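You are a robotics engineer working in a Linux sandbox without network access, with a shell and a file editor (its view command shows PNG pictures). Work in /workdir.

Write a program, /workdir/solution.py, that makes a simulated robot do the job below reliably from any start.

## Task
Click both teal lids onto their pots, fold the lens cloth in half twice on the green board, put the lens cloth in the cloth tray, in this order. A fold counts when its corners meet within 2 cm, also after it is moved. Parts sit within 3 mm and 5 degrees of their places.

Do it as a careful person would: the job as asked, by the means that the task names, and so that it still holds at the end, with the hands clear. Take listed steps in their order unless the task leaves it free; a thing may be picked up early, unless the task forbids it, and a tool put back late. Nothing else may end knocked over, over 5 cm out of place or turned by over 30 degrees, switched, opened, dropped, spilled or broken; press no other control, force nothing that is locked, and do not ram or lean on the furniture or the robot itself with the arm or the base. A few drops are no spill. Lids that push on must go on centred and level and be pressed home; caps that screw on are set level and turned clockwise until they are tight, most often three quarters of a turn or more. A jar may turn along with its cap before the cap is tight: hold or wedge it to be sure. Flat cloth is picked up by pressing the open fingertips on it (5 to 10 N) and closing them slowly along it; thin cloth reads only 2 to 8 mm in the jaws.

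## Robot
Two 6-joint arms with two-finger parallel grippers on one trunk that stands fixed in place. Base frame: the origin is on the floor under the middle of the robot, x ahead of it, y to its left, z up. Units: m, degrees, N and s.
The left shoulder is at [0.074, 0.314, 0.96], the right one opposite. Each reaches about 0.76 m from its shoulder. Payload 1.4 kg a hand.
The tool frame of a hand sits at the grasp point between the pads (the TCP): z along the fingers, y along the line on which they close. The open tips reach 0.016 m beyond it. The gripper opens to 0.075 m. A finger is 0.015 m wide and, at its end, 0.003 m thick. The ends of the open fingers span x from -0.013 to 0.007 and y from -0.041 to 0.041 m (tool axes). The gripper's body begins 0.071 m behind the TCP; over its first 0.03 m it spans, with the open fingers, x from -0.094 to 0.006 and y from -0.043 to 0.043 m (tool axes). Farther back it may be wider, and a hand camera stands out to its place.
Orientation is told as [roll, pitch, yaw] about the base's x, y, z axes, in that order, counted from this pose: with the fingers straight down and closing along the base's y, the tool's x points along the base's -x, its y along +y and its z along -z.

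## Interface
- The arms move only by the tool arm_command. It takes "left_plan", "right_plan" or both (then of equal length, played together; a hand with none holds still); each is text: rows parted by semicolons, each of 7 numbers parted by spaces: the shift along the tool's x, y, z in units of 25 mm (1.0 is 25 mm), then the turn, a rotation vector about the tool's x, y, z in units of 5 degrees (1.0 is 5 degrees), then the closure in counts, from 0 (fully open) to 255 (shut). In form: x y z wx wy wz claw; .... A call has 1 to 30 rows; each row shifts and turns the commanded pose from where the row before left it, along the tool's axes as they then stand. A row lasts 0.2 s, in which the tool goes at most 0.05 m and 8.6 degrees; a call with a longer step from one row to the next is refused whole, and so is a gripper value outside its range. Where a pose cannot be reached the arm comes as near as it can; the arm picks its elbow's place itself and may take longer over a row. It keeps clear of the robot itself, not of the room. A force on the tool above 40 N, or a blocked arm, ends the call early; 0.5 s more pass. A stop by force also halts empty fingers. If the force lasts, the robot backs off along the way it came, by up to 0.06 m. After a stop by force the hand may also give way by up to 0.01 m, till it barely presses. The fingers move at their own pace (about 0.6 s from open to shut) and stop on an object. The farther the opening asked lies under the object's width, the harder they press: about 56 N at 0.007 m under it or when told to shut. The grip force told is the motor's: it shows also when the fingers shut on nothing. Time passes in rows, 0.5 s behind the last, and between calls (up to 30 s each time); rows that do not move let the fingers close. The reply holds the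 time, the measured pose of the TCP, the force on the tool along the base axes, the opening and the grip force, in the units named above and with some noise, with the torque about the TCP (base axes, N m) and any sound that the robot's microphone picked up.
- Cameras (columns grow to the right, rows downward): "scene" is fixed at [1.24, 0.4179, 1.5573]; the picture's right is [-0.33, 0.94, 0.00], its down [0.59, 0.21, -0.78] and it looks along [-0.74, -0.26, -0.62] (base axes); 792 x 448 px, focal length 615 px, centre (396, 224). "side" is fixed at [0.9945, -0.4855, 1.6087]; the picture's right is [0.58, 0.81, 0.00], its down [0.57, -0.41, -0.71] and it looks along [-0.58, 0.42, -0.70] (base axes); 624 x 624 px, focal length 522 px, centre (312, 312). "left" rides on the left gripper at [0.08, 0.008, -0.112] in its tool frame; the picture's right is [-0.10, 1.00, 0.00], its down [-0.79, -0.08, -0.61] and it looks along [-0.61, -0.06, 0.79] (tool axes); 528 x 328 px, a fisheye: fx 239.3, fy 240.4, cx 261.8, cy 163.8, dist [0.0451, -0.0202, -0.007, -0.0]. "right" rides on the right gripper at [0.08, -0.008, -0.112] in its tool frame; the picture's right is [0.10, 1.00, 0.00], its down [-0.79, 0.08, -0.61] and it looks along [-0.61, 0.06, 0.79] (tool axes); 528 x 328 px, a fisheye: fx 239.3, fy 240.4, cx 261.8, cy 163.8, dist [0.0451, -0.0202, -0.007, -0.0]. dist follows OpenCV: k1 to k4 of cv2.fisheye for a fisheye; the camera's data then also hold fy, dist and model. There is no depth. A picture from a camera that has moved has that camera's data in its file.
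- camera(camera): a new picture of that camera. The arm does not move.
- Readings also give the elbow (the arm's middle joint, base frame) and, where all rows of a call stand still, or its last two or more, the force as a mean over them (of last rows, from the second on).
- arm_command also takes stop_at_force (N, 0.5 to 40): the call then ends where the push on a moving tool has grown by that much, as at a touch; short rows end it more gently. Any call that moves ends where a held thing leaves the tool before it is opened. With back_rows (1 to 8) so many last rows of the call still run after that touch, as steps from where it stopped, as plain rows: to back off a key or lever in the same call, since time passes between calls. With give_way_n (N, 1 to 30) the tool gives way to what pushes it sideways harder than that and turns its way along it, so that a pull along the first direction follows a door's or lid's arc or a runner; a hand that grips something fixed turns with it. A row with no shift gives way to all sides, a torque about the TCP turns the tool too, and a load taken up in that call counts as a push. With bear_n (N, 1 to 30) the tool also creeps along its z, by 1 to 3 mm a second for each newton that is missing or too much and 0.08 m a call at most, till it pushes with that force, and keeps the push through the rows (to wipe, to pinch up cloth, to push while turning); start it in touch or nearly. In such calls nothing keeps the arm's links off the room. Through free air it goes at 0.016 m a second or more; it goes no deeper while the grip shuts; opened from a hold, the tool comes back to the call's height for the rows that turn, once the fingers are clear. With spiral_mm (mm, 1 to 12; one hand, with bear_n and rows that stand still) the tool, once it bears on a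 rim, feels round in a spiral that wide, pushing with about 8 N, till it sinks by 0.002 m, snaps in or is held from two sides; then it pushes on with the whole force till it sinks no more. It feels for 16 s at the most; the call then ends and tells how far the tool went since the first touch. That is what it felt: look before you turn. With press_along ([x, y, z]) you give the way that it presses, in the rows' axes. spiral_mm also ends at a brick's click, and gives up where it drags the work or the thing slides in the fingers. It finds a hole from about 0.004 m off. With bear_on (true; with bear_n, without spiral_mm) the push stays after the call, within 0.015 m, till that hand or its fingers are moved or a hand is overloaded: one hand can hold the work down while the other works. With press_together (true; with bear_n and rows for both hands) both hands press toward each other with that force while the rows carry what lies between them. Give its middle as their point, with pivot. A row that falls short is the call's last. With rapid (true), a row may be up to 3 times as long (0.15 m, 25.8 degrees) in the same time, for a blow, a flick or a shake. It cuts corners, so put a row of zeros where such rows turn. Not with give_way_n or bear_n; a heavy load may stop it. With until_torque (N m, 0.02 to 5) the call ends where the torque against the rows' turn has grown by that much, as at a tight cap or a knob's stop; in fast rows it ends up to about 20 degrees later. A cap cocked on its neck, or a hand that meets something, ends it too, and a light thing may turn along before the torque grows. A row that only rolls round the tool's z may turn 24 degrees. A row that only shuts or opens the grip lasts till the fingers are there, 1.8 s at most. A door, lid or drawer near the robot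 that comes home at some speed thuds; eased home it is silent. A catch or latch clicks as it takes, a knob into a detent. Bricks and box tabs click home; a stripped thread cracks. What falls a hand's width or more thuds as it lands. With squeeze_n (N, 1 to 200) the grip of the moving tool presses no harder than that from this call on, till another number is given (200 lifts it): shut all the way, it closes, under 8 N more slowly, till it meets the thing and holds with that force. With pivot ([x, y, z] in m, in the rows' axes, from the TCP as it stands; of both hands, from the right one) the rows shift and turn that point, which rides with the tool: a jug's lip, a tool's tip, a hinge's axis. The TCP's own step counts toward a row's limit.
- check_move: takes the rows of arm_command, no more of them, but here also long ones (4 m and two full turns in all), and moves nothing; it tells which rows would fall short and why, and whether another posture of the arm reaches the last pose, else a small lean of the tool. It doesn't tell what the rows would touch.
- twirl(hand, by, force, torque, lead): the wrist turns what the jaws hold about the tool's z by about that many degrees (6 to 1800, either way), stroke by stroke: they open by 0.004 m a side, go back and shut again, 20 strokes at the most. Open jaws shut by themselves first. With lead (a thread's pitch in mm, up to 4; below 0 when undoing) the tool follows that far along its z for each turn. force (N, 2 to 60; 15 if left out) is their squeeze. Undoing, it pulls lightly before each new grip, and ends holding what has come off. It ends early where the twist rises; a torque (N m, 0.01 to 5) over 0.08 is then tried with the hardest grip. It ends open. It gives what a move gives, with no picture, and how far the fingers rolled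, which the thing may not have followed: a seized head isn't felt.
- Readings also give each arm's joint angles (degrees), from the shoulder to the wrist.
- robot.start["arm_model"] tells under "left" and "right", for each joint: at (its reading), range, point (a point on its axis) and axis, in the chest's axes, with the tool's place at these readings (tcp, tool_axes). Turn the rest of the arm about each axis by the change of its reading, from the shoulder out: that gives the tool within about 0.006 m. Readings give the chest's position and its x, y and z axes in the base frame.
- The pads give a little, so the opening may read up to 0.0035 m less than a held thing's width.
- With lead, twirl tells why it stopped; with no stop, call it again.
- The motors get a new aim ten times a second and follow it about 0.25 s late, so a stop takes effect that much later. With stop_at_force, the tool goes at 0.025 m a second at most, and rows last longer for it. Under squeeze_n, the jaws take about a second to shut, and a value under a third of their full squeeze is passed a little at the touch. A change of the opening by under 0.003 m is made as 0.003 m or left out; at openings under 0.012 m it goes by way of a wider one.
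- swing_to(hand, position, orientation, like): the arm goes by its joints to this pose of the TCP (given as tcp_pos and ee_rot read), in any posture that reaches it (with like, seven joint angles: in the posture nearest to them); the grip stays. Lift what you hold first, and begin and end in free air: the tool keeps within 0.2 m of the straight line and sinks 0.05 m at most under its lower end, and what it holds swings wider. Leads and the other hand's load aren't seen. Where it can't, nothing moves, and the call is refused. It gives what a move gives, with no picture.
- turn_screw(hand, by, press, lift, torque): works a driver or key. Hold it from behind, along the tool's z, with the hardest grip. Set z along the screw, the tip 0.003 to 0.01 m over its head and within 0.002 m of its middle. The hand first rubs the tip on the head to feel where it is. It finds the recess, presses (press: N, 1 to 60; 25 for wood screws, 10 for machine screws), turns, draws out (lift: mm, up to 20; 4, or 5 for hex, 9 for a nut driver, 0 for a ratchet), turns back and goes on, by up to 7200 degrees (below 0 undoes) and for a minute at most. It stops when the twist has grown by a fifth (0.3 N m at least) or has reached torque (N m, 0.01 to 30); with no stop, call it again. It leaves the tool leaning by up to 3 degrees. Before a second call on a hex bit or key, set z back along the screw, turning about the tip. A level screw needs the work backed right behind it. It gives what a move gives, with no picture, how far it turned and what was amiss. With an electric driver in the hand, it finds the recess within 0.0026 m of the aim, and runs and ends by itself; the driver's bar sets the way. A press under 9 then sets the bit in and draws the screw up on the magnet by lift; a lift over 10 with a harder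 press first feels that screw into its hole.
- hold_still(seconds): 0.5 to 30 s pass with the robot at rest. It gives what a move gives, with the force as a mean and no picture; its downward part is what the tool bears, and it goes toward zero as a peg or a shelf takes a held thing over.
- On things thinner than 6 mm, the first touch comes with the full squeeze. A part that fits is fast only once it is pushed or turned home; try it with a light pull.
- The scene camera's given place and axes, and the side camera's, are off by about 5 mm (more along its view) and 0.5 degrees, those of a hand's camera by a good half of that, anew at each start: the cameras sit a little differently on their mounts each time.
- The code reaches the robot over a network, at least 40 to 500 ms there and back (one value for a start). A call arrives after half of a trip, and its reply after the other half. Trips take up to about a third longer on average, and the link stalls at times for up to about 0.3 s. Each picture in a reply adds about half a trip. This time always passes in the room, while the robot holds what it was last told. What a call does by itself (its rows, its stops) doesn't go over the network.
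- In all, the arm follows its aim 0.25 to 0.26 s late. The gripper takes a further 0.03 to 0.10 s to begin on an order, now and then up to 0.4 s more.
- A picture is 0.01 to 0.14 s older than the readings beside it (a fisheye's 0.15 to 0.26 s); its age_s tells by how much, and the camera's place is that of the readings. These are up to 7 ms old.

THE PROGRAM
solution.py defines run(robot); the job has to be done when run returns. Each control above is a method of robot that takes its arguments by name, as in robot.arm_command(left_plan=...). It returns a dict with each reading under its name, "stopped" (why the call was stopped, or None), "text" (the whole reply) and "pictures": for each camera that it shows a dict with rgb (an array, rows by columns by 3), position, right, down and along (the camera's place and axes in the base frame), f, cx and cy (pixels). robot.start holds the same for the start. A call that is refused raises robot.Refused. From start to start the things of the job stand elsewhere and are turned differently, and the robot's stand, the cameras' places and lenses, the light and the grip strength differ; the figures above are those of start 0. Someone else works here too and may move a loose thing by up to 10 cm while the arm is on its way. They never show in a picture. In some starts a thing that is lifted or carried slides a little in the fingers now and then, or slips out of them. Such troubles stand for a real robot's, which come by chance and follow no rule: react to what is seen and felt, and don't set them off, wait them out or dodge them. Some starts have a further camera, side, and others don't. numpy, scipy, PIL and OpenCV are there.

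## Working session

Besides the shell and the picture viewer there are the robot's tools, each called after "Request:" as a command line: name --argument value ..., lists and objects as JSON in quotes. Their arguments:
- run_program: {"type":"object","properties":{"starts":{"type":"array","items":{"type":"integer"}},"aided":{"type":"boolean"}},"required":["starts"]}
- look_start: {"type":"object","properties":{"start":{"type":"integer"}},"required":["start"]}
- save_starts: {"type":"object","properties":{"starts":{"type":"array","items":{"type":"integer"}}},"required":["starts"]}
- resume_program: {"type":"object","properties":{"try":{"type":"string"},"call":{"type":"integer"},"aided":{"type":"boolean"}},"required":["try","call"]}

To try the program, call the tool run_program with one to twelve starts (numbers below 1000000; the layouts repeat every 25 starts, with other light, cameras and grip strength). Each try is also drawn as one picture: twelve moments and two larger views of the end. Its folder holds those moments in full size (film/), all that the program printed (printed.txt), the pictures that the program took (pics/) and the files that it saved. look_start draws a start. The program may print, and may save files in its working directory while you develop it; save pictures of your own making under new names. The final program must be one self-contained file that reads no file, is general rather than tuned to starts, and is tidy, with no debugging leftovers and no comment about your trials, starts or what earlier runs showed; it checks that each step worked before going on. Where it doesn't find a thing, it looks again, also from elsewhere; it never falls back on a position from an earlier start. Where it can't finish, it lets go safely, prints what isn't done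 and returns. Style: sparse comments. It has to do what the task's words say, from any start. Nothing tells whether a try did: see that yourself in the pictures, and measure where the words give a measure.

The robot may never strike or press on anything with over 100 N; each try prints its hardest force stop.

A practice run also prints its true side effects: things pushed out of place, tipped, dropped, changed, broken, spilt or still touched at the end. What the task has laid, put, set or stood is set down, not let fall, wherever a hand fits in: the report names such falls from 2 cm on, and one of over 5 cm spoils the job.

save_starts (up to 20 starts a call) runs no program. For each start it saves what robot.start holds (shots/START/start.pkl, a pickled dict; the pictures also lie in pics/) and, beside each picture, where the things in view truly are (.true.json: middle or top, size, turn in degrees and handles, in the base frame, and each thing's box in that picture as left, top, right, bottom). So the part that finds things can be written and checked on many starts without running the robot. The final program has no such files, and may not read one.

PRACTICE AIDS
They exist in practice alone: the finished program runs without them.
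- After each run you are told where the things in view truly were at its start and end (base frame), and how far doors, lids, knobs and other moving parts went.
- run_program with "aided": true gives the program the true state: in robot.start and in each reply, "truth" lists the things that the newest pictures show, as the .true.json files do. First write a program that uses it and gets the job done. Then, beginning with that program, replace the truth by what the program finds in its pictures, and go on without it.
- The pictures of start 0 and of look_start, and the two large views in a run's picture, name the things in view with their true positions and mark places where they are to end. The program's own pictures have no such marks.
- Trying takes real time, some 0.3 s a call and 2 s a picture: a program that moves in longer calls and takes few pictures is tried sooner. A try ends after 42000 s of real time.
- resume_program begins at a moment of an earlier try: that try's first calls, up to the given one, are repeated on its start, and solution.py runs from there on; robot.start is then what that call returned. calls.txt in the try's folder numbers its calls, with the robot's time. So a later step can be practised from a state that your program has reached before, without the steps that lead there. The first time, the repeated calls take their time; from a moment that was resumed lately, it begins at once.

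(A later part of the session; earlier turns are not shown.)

View /workdir/dev/s1.png

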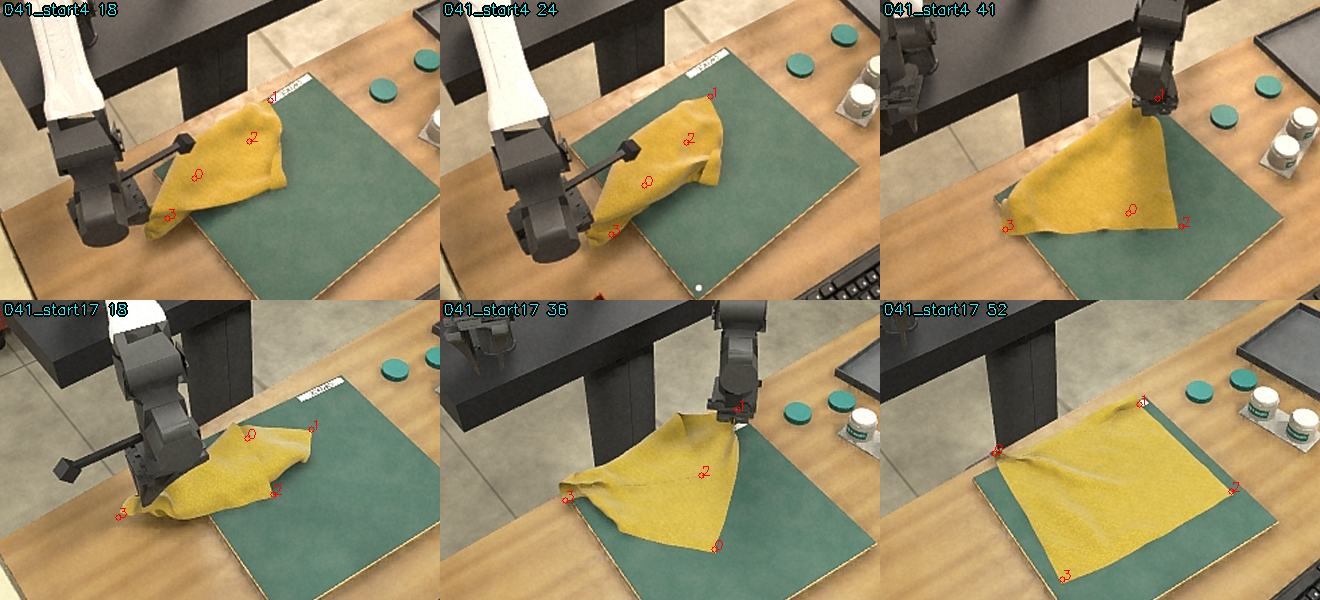

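```bash
cd /workdir/dev; wc -l src/*.py; cat src/a_geo.py src/b_robot.py
```

```text
   325 src/a_geo.py
   247 src/b_robot.py
    81 src/base0.py
   347 src/c_lids.py
    28 src/cam0.py
    95 src/d_see.py
    60 src/dbg.py
    10 src/e_a.py
     7 src/e_b.py
    10 src/e_c.py
    17 src/e_cal.py
     9 src/e_cal2.py
    15 src/e_d.py
     5 src/e_d2.py
     5 src/e_l.py
    19 src/e_l2.py
     2 src/e_p.py
   104 src/e_p0.py
   139 src/e_q.py
   220 src/e_q_old.py
     7 src/e_s.py
   230 src/f_cloth.py
   181 src/f_old.py
    47 src/x_util.py
  2210 total
"""Click both lids onto their pots, spread and fold the lens cloth twice, and lay it in its tray."""
import cv2
import numpy as np
from scipy import ndimage
from scipy.optimize import least_squares
from scipy.spatial.transform import Rotation

HANDS = ("left", "right")
OTHER = {"left": "right", "right": "left"}

# Sizes of the bench and of the things on it, in metres.
TABLE_Z = 0.750
BOARD_Z = 0.762
BOARD_HALF = np.array([0.17, 0.18])

# The arm's geometry; the fingertips are given in the tool frame.
BASE = {"left": np.array([0.06, 0.3, 0.96]), "right": np.array([0.06, -0.3, 0.96])}
SHOULDER, UPPER_ARM, FOREARM, WRIST, ELBOW_ZERO = 0.02, 0.264, 0.2522, 0.074, 13.77
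TOOL = np.array([0.044, 0.0, 0.1667])
TIP = np.array([-0.003, 0.0, 0.016])
FULL_WIDTH = 0.075
STIFFNESS = np.array([80, 80, 80, 10, 10, 10])  # N m a radian

UP = np.array([0.0, 0.0, 1.0])
DOWN = np.diag([-1.0, 1.0, -1.0])


class Trouble(Exception):
    """A step could not be done."""


# ---------------------------------------------------------------- geometry

def vec(*values):
    return np.array(values, float)


def norm(v):
    return np.linalg.norm(v, axis=-1)


def unit(v):
    v = np.asarray(v, float)
    return v / (norm(v)[..., None] + 1e-12)


def at(xy, z):
    return vec(xy[0], xy[1], z)


def across(v):
    return vec(-v[1], v[0])


def bearing(v):
    return np.degrees(np.arctan2(v[1], v[0]))


def toward(degrees):
    return vec(np.cos(np.radians(degrees)), np.sin(np.radians(degrees)))


def wrap(degrees, period=360):
    return (degrees + period / 2) % period - period / 2


def rot_exp(v):
    return Rotation.from_rotvec(v).as_matrix()


def rot_log(R):
    return Rotation.from_matrix(R).as_rotvec()


def rot_x(degrees):
    c, s = toward(degrees)
    return np.array([[1, 0, 0], [0, c, -s], [0, s, c]])


def rot_y(degrees):
    c, s = toward(degrees)
    return np.array([[c, 0, s], [0, 1, 0], [-s, 0, c]])


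def rot_z(degrees):
    c, s = toward(degrees)
    return np.array([[c, -s, 0], [s, c, 0], [0, 0, 1]])


def nearest_rotation(M):
    u, _, v = np.linalg.svd(np.asarray(M, float))
    return u @ v


def aim(yaw, tilt=0.0):
    """Tool axes with level jaws, the fingers leaning by tilt from straight down toward yaw."""
    return rot_z(yaw) @ rot_y(-tilt) @ DOWN


def heading(hand, p):
    return bearing(np.asarray(p)[:2] - BASE[hand][:2])


def forward(hand, q):
    """TCP pose for the joints (heading, shoulder, elbow, pitch, side, roll), and the links' ends."""
    joints = [vec(SHOULDER, 0, 0)]
    for length, angle in ((UPPER_ARM, q[1]), (FOREARM, q[1] + q[2] - ELBOW_ZERO), (WRIST, q[1] + q[2] + q[3])):
        c, s = toward(angle)
        joints.append(joints[-1] + length * vec(s, 0, c))
    turn = rot_z(q[0])
    joints = BASE[hand] + np.array(joints) @ turn.T
    R = turn @ rot_y(q[1] + q[2] + q[3] - 180) @ rot_x(q[4]) @ rot_z(-q[5]) @ DOWN
    return joints[-1] + R @ TOOL, R, joints


def inverse(hand, p, R):
    """Joints for a TCP pose, and how much farther the arm could stretch."""
    w = p - R @ TOOL - BASE[hand]
    turn = np.arctan2(w[1], w[0])
    out, side = vec(np.cos(turn), np.sin(turn), 0), vec(-np.sin(turn), np.cos(turn), 0)
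    pitch = np.arctan2(R[:, 2] @ out, R[2, 2]) % (2 * np.pi)
    lean = np.arcsin(np.clip(R[:, 2] @ side, -1, 1))
    r, u = w @ out - SHOULDER - WRIST * np.sin(pitch), w[2] - WRIST * np.cos(pitch)
    span = np.hypot(r, u)
    bend = np.arccos(np.clip((span ** 2 - UPPER_ARM ** 2 - FOREARM ** 2) / (2 * UPPER_ARM * FOREARM), -1, 1))
    shoulder = np.arctan2(r, u) - np.arctan2(FOREARM * np.sin(bend), UPPER_ARM + FOREARM * np.cos(bend))
    axis = UP * np.sin(pitch) - out * np.cos(pitch)
    roll = np.arctan2(R[:, 1] @ axis, -R[:, 0] @ axis)
    q = np.degrees([turn, shoulder, bend, pitch - shoulder - bend, lean, roll])
    return q + vec(0, 0, ELBOW_ZERO, -ELBOW_ZERO, 0, 0), UPPER_ARM + FOREARM - span


def leeway(hand, p, R):
    """Least distance from a limit of the arm, in degrees or millimetres; below 0 is out of reach."""
    q, slack = inverse(hand, p, R)
    return min(slack * 1000 - 7, 112 - q[1], 168 - q[2], 84 - abs(q[3]), 82 - abs(q[4]), 110 - abs(q[5]))


def with_tip_at(p, R):
    return p - R @ TIP, R


def pushing(hand, p, R, force):
    """The pose to ask of the soft joints so that fingertips resting in this pose push with that force."""
    if not np.any(force):
        return p, R
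    q = inverse(hand, p, R)[0]
    tips = np.array([P + Q @ TIP for P, Q, _ in (forward(hand, q + d) for d in 0.01 * np.eye(7, 6))])
    levers = (tips[:6] - tips[6]) / np.radians(0.01)
    return forward(hand, q + np.degrees(levers @ force / STIFFNESS))[:2]


def between(a, b, t):
    return a[0] + (b[0] - a[0]) * t, a[1] @ rot_exp(rot_log(a[1].T @ b[1]) * t)


def rows_needed(a, b, step, turn):
    angle = np.degrees(norm(rot_log(a[1].T @ b[1])))
    return max(1, int(np.ceil(max(norm(b[0] - a[0]) / step, angle / turn))))


class ArmModel:
    """Maps what the motors read to where the hand and its camera truly are."""

    # Joint offsets (degrees), sag (degrees a metre of lever), camera shift (mm), camera turn (degrees).
    USUAL = vec(0, 0, 0, 0, 0, 0, 1.8, 1.5, 2.2, 0, 0, 0, 0, 0, 0)
    SPREAD = vec(1.5, 1.5, 2, 3, 3, 4, 1, 1, 1, 2.5, 2.5, 2.5, 0.25, 0.25, 0.25)

    def __init__(self, hand, start):
        self.hand = hand
        self.errors = self.USUAL.copy()
        model, picture = start["arm_model"][hand], View(start["pictures"][hand])
        p, R = np.add(model["tcp"], start["chest position"]), nearest_rotation(np.transpose(model["tool_axes"]))
        self.mount = R.T @ (picture.p - p), R.T @ picture.R

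    def joint_errors(self, q):
        p, R, joints = forward(self.hand, q)
        out = toward(q[0])
        shoulder, elbow, wrist, load = (x[:2] @ out for x in (*joints[:3], p - 0.1 * R[:, 2]))
        levers = vec((elbow + load) / 2 - shoulder, load - elbow, load - wrist)
        return self.errors[:6] + np.r_[0, self.errors[6:9] * levers, 0, 0]

    def true(self, p, R):
        q = inverse(self.hand, p, R)[0]
        return forward(self.hand, q + self.joint_errors(q))[:2]

    def read(self, p, R):
        q = inverse(self.hand, p, R)[0]
        return forward(self.hand, q - self.joint_errors(q))[:2]

    def camera_mount(self):
        return self.mount[0] + self.errors[9:12] / 1000, rot_exp(np.radians(self.errors[12:])) @ self.mount[1]

    def true_tool(self, camera_p, camera_R):
        R = camera_R @ self.mount[1].T
        return self.true(camera_p - R @ self.mount[0], R)

    def true_camera(self, camera_p, camera_R):
        p, R = self.true_tool(camera_p, camera_R)
        shift, turn = self.camera_mount()
        return p + R @ shift, R @ turn


# ---------------------------------------------------------------- pictures

class View:
    """A picture with its camera."""

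    def __init__(self, picture):
        self.rgb = np.ascontiguousarray(picture["rgb"])
        self.height, self.width = self.rgb.shape[:2]
        self.p = np.array(picture["position"], float)
        self.R = nearest_rotation(np.transpose([picture["right"], picture["down"], picture["along"]]))
        self.told = self.p, self.R
        self.focal = vec(picture["f"], picture.get("fy", picture["f"]))
        self.centre = vec(picture["cx"], picture["cy"]) - 0.5
        self.fisheye = picture.get("model") == "fisheye"
        self.dist = np.array(picture.get("dist", np.zeros(4)), float)
        self.tool = None

    def bend(self, angle):
        q, k = angle * angle, self.dist
        return angle * (1 + q * (k[0] + q * (k[1] + q * (k[2] + q * k[3]))))

    def pixel(self, points):
        X = (np.asarray(points, float) - self.p) @ self.R
        if not self.fisheye:
            return X[..., :2] / np.maximum(X[..., 2:], 1e-3) * self.focal + self.centre
        r = norm(X[..., :2]) + 1e-12
        scale = self.bend(np.minimum(np.arctan2(r, X[..., 2]), 1.45)) / r
        return X[..., :2] * scale[..., None] * self.focal + self.centre

    def own_rays(self, pixels):
        m = (np.asarray(pixels, float) - self.centre) / self.focal
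        if not self.fisheye:
            return unit(np.concatenate([m, np.ones_like(m[..., :1])], -1))
        r = np.minimum(norm(m), 1.35) + 1e-12
        angle = r
        for _ in range(8):
            angle = angle + r - self.bend(angle)
        return np.concatenate([unit(m) * np.sin(angle)[..., None], np.cos(angle)[..., None]], -1)

    def rays(self, pixels):
        return self.own_rays(pixels) @ self.R.T

    def on_level(self, pixels, z):
        d = self.rays(pixels)
        return self.p + d * ((z - self.p[2]) / np.minimum(d[..., 2], -1e-3))[..., None]

    def inside(self, pixels, border=2):
        ok = np.all((pixels >= border) & (pixels <= vec(self.width, self.height) - 1 - border), -1)
        return ok & (norm((pixels - self.centre) / self.focal) < 1.08) if self.fisheye else ok

    def sample(self, image, pixels):
        pixels = np.asarray(pixels)
        return ndimage.map_coordinates(image, [pixels[..., 1], pixels[..., 0]], order=1, mode="nearest")

    def smooth(self, sigma=0.7):
        return cv2.GaussianBlur(self.rgb.astype(np.float32), (0, 0), sigma)


def hues(image):
    """Log ratios of green to red and of blue to green."""
    logs = np.log(np.asarray(image, np.float32) + 6)
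    return logs[..., 1] - logs[..., 0], logs[..., 2] - logs[..., 1]


class Plan:
    """A level grid on which pictures are redrawn as seen from straight above."""

    def __init__(self, low, high, cell):
        self.low, self.cell = np.asarray(low, float), cell
        self.shape = tuple(np.ceil((np.asarray(high) - self.low) / cell).astype(int)[::-1])
        self.xy = self.place(np.indices(self.shape)[::-1].transpose(1, 2, 0))

    def place(self, cells):
        return self.low + np.asarray(cells) * self.cell

    def index(self, xy):
        return (np.asarray(xy) - self.low) / self.cell

    def draw(self, view, image, z):
        pixels = view.pixel(np.dstack([self.xy, np.zeros(self.shape) + z])).astype(np.float32)
        return cv2.remap(image, pixels, None, cv2.INTER_LINEAR), view.inside(pixels)


def blobs(mask, least):
    """Connected parts of a mask with at least so many cells, the largest first."""
    count, labels, stats, _ = cv2.connectedComponentsWithStats(mask.astype(np.uint8))
    order = sorted(range(1, count), key=lambda k: -stats[k, 4])
    return [labels == k for k in order if stats[k, 4] >= least]


def outline(mask):
    return max(cv2.findContours(mask.astype(np.uint8), cv2.RETR_EXTERNAL, cv2.CHAIN_APPROX_NONE)[0], key=len)[:, 0]


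def disc(radius):
    return cv2.getStructuringElement(cv2.MORPH_ELLIPSE, (2 * radius + 1, 2 * radius + 1))


def opened(mask, radius):
    return cv2.morphologyEx(mask.astype(np.uint8), cv2.MORPH_OPEN, disc(radius)) > 0


def closed(mask, radius):
    return cv2.morphologyEx(mask.astype(np.uint8), cv2.MORPH_CLOSE, disc(radius)) > 0


def edge_points(view, mask, level, reach=4):
    """Sub-pixel outline of a mask where level falls, with the colours inside and outside of it."""
    points = outline(mask).astype(float)
    along = unit(np.roll(points, -4, 0) - np.roll(points, 4, 0))
    outward = np.c_[-along[:, 1], along[:, 0]]
    steps = np.arange(-reach, reach + 0.01, 0.25)
    profile = view.sample(level, points[:, None] + steps[:, None] * outward[:, None])
    middle = (profile[:, :4].mean(1) + profile[:, -4:].mean(1)) / 2
    i, n = np.maximum((profile < middle[:, None]).argmax(1), 1), np.arange(len(points))
    part = np.clip((profile[n, i - 1] - middle) / (profile[n, i - 1] - profile[n, i] + 1e-9), 0, 1)
    points = points + outward * (steps[i - 1] + 0.25 * part)[:, None]
    image = view.smooth()
    inner, outer = (np.stack([view.sample(image[..., k], points + s * reach * outward) for k in range(3)], -1)
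                    for s in (-1, 1))
    keep = view.inside(points, reach)
    return points[keep], inner[keep], outer[keep]


# ---------------------------------------------------------------- the robot

class Arms:
    """Moves the hands through true poses and takes pictures with corrected cameras."""

    def __init__(self, robot):
        self.robot = robot
        self.reply = robot.start
        self.models = {hand: ArmModel(hand, robot.start) for hand in HANDS}
        self.fixed = [name for name in robot.start["pictures"] if name not in HANDS]
        self.fixed_poses = {}
        self.asked = {hand: self.reading(hand) for hand in HANDS}
        self.opening = {hand: FULL_WIDTH if self.width(hand) > 0.07 else 0.0 for hand in HANDS}
        self.push = {hand: np.zeros(3) for hand in HANDS}
        self.heard = ""

    def reading(self, hand):
        turn = Rotation.from_euler("xyz", self.reply[hand + "_ee_rot"], degrees=True).as_matrix()
        return np.array(self.reply[hand + "_tcp_pos"], float), turn @ DOWN

    def pose(self, hand):
        return self.models[hand].true(*self.reading(hand))

    def aimed(self, hand):
        return self.models[hand].true(*self.asked[hand])

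    def tip(self, hand):
        p, R = self.pose(hand)
        return p + R @ TIP

    def width(self, hand):
        return self.reply[hand + "_width"]

    def force(self, hand):
        return np.array(self.reply.get(hand + "_mean force", self.reply[hand + "_force"]), float)

    def correct(self, name, view):
        if name in HANDS:
            view.tool = self.models[name].true_tool(*view.told)
            view.p, view.R = self.models[name].true_camera(*view.told)
        elif name in self.fixed_poses:
            view.p, view.R = self.fixed_poses[name]
        return view

    def look(self, name):
        return self.correct(name, View(self.robot.camera(camera=name)["pictures"][name]))

    def send(self, rows, **options):
        plans = {hand + "_plan": ";".join(
            " ".join(f"{v:.4f}" for v in np.r_[shift / 0.025, np.degrees(turn) / 5])
            + f" {round(255 * (1 - opening / FULL_WIDTH))}" for shift, turn, opening in steps)
            for hand, steps in rows.items()}
        self.reply = self.robot.arm_command(**plans, **options)
        self.heard += str(self.reply.get("heard", ""))
        for hand, steps in rows.items():
            self.opening[hand] = steps[-1][2]
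            if self.reply["stopped"] or "bear_n" in options:
                self.asked[hand], self.push[hand] = self.reading(hand), np.zeros(3)
        return self.reply["stopped"]

    def follow(self, paths, **options):
        """Play lists of (position, axes, opening), one row each; returns why it stopped, if it did."""
        now, steps = {hand: self.asked[hand] for hand in paths}, []
        for row in zip(*paths.values()):
            ends = {hand: self.models[hand].read(*goal[:2]) for hand, goal in zip(paths, row)}
            count = max(rows_needed(now[hand], ends[hand], 0.049, 8.4) for hand in paths)
            steps += [{hand: (*between(now[hand], ends[hand], i / count), goal[2]) for hand, goal in zip(paths, row)}
                      for i in range(1, count + 1)]
            now = ends
        now = dict(self.asked)
        for first in range(0, len(steps), 30):
            rows = {hand: [] for hand in paths}
            for step in steps[first:first + 30]:
                for hand, (P, Q, opening) in step.items():
                    p, R = now[hand]
                    rows[hand].append((R.T @ (P - p), rot_log(R.T @ Q), opening))
                    now[hand] = P, Q
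            stopped = self.send(rows, **options)
            if stopped:
                print('  STOP', self.robot.n, stopped[:90], [self.width(h) for h in paths])  # DEBUG
                break
        for hand in paths:
            # The commanded pose is not told, so its estimate is drawn toward the readings.
            off = norm(now[hand][0] - self.reading(hand)[0]) + 1e-6
            trust = 1.0 if stopped or "bear_n" in options else max(0.25, 1 - 0.003 / off)
            self.asked[hand] = between(now[hand], self.reading(hand), trust)
        return stopped

    def move(self, goals, step=0.04, turn=7.5, rest=0, **options):
        """Straight legs through goals, which hold for each hand a list of (position, axes[, opening])."""
        paths = {hand: [] for hand in goals}
        now = {hand: (*self.aimed(hand), self.opening[hand]) for hand in goals}
        for leg in zip(*goals.values()):
            count = max(rows_needed(now[hand], goal, step, turn) for hand, goal in zip(goals, leg))
            for hand, goal in zip(goals, leg):
                opening = goal[2] if len(goal) > 2 else now[hand][2]
                paths[hand] += [(*between(now[hand], goal, i / count), opening) for i in range(1, count + 1)]
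                now[hand] = (goal[0], goal[1], opening)
        return self.follow({hand: path + path[-1:] * rest for hand, path in paths.items()}, **options)

    def go(self, hand, *goals, **options):
        return self.move({hand: goals}, **options)

    def settle(self, goals, within=0.001, tries=3):
        """Make up for what the soft joints leave the hands short of their poses."""
        for _ in range(tries):
            rows = {}
            for hand, goal in goals.items():
                (p, R), (P, Q) = self.reading(hand), self.models[hand].read(*goal[:2])
                shift, turn = R.T @ (P - p), rot_log(R.T @ Q)
                if within < norm(shift) < 0.03:
                    rows[hand] = [(0.85 * shift, 0.6 * turn.clip(-0.05, 0.05), self.opening[hand])]
            if not rows or self.send(rows):
                break
        for hand in goals:
            self.asked[hand] = self.reading(hand)

    def grip(self, openings, rows=1, **options):
        """Change the openings evenly over so many rows, with the arms still."""
        still = np.zeros(3)
        return self.send({hand: [(still, still, w) for w in np.linspace(self.opening[hand], width, rows + 1)[1:]]
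                          for hand, width in openings.items()}, **options)

    def press(self, forces, pace=1.5, rest=1):
        """Change the force with which fingertips push on what they touch, by pace newtons a row."""
        forces = {hand: np.zeros(3) + force for hand, force in forces.items()}
        count = min(28, 1 + int(max(norm(force - self.push[hand]) for hand, force in forces.items()) / pace))
        rows = {}
        for hand, force in forces.items():
            ramp = list(np.linspace(self.push[hand], force, count + 1)) + [force] * rest
            poses = [pushing(hand, *self.asked[hand], f) for f in ramp]
            rows[hand] = [(R.T @ (P - p), rot_log(R.T @ Q), self.opening[hand])
                          for (p, R), (P, Q) in zip(poses, poses[1:])]
            self.push[hand] = force
        return self.send(rows)

    def swing(self, goals, rest=0):
        """Go to poses along straight lines in the joints, which keeps within their ranges."""
        joints = {hand: (inverse(hand, *self.aimed(hand))[0], inverse(hand, *goal[:2])[0])
                  for hand, goal in goals.items()}

        def sweep(count):
            return {hand: [forward(hand, a + (b - a) * t)[:2] for t in np.linspace(0, 1, count + 1)]
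                    for hand, (a, b) in joints.items()}

        paths = sweep(max(rows_needed(a, b, 0.045 / 8, 7.8 / 8)
                          for path in sweep(8).values() for a, b in zip(path, path[1:])))
        openings = {hand: goal[2] if len(goal) > 2 else self.opening[hand] for hand, goal in goals.items()}
        return self.follow({hand: [(*pose, openings[hand]) for pose in path[1:] + path[-1:] * rest]
                            for hand, path in paths.items()})

    def park(self, *hands):
        """Draw hands back beside the trunk, out of the cameras' way."""
        self.swing({hand: forward(hand, vec(25 if hand == "left" else -25, -22, 118, 58, 0, 0))[:2] for hand in hands})


# ---------------------------------------------------------------- the board and calibration

BENCH = Plan((0.2, -0.8), (0.9, 0.85), 0.003)


class Board:
    half = BOARD_HALF

    def __init__(self, centre, yaw):
        self.centre, self.yaw = np.asarray(centre, float), yaw

    def local(self, xy):
        return (np.asarray(xy)[..., :2] - self.centre) @ rot_z(self.yaw)[:2, :2]

    def place(self, local):
        return self.centre + np.asarray(local) @ rot_z(self.yaw)[:2, :2].T

    def beyond(self, xy):
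        return (np.abs(self.local(xy)) - self.half).max(-1)

    def height(self, xy):
        return np.where(self.beyond(xy) < 0, BOARD_Z, TABLE_Z)

    def misfit(self, p, rays):
        """Angles by which rays from p miss the board's edge."""
        steep = np.maximum(-rays[:, 2], 0.05)
        reach = (p[2] - BOARD_Z) / steep
        return self.beyond(p + rays * reach[:, None]) / reach * np.sqrt(steep)


def rough_board(view):
    image, seen = BENCH.draw(view, view.smooth(), BOARD_Z)
    for part in blobs(opened((hues(image)[0] > 0.09) & seen, 4), 0.06 / BENCH.cell ** 2):
        centre, size, angle = cv2.minAreaRect(outline(part))
        if np.all(np.abs(np.array(size) * BENCH.cell - 0.35) < 0.06):
            return Board(BENCH.place(centre), wrap(angle, 90))
    return None


def board_edge(view, board):
    """Rays, in the camera's axes, to where the board's green top meets the wood."""
    image = view.smooth()
    grid = np.indices(image.shape[:2])[::-1].transpose(1, 2, 0)
    near = board.beyond(view.on_level(grid, BOARD_Z)) < 0.08
    parts = blobs(opened((hues(image)[0] > 0.08) & near, 1), 500)
    if not parts:
        return np.zeros((0, 3))
    points, inner, outer = edge_points(view, parts[0], image[..., 1] - image[..., 0])
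    return view.own_rays(points[(hues(inner)[0] > 0.1) & (hues(outer)[0] < -0.09)][::3])


def calibrate(arms, board):
    """Fit the arms' and cameras' errors, and the board's place, to pictures of the board's edge."""
    postures = ((8, 25, 80, 62, -16, -55), (4, 12, 105, 35, -12, -65), (0, 40, 62, 62, 0, 0),
                (-4, 22, 96, 35, 5, 68), (-12, 8, 95, 54, 21, 50), (0, 16, 88, 62, -4, 0))
    shots = []
    for hand in ("right", "left"):
        mirror = vec(1, 1, 1, 1, 1, 1) if hand == "right" else vec(-1, 1, 1, 1, -1, -1)
        for posture in postures:
            q = mirror * posture + vec(heading(hand, board.centre), 0, 0, 0, 0, 0)
            arms.swing({hand: forward(hand, q)[:2]}, rest=2)
            shots.append((hand, arms.look(hand)))
        arms.park(hand)
    fixed = [(name, arms.look(name)) for name in arms.fixed]
    edges = [board_edge(view, board) for _, view in shots + fixed]

    def unpack(x):
        for k, hand in enumerate(HANDS):
            arms.models[hand].errors = ArmModel.USUAL + ArmModel.SPREAD * x[3 + 15 * k:18 + 15 * k]
        for k, (name, view) in enumerate(fixed):
            shift, turn = x[33 + 6 * k:39 + 6 * k].reshape(2, 3)
            arms.fixed_poses[name] = (view.told[0] + view.told[1] @ (shift * vec(0.005, 0.005, 0.01)),
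                                      rot_exp(np.radians(0.5 * turn)) @ view.told[1])
        return Board(board.centre + 0.02 * x[:2], board.yaw + 3 * x[2])

    def misfits(x):
        fitted = unpack(x)
        views = [arms.correct(name, view) for name, view in shots + fixed]
        return [fitted.misfit(view.p, rays @ view.R.T) * view.focal[0] for view, rays in zip(views, edges)]

    def cost(x, scale):
        pixels = np.concatenate(misfits(x))
        return np.r_[0.35 * np.sign(pixels) * scale * np.sqrt(np.log1p((pixels / scale) ** 2)), x]

    x = np.zeros(33 + 6 * len(fixed))
    for scale in (12, 3, 1.2):
        x = least_squares(cost, x, args=(scale,), max_nfev=12, ftol=1e-3).x
    good = [len(m) > 30 and np.mean(np.abs(m) < 3) > 0.6 for m in misfits(x)]
    return unpack(x), all(sum(g for g, (name, _) in zip(good, shots) if name == hand) >= 5 for hand in HANDS)
```

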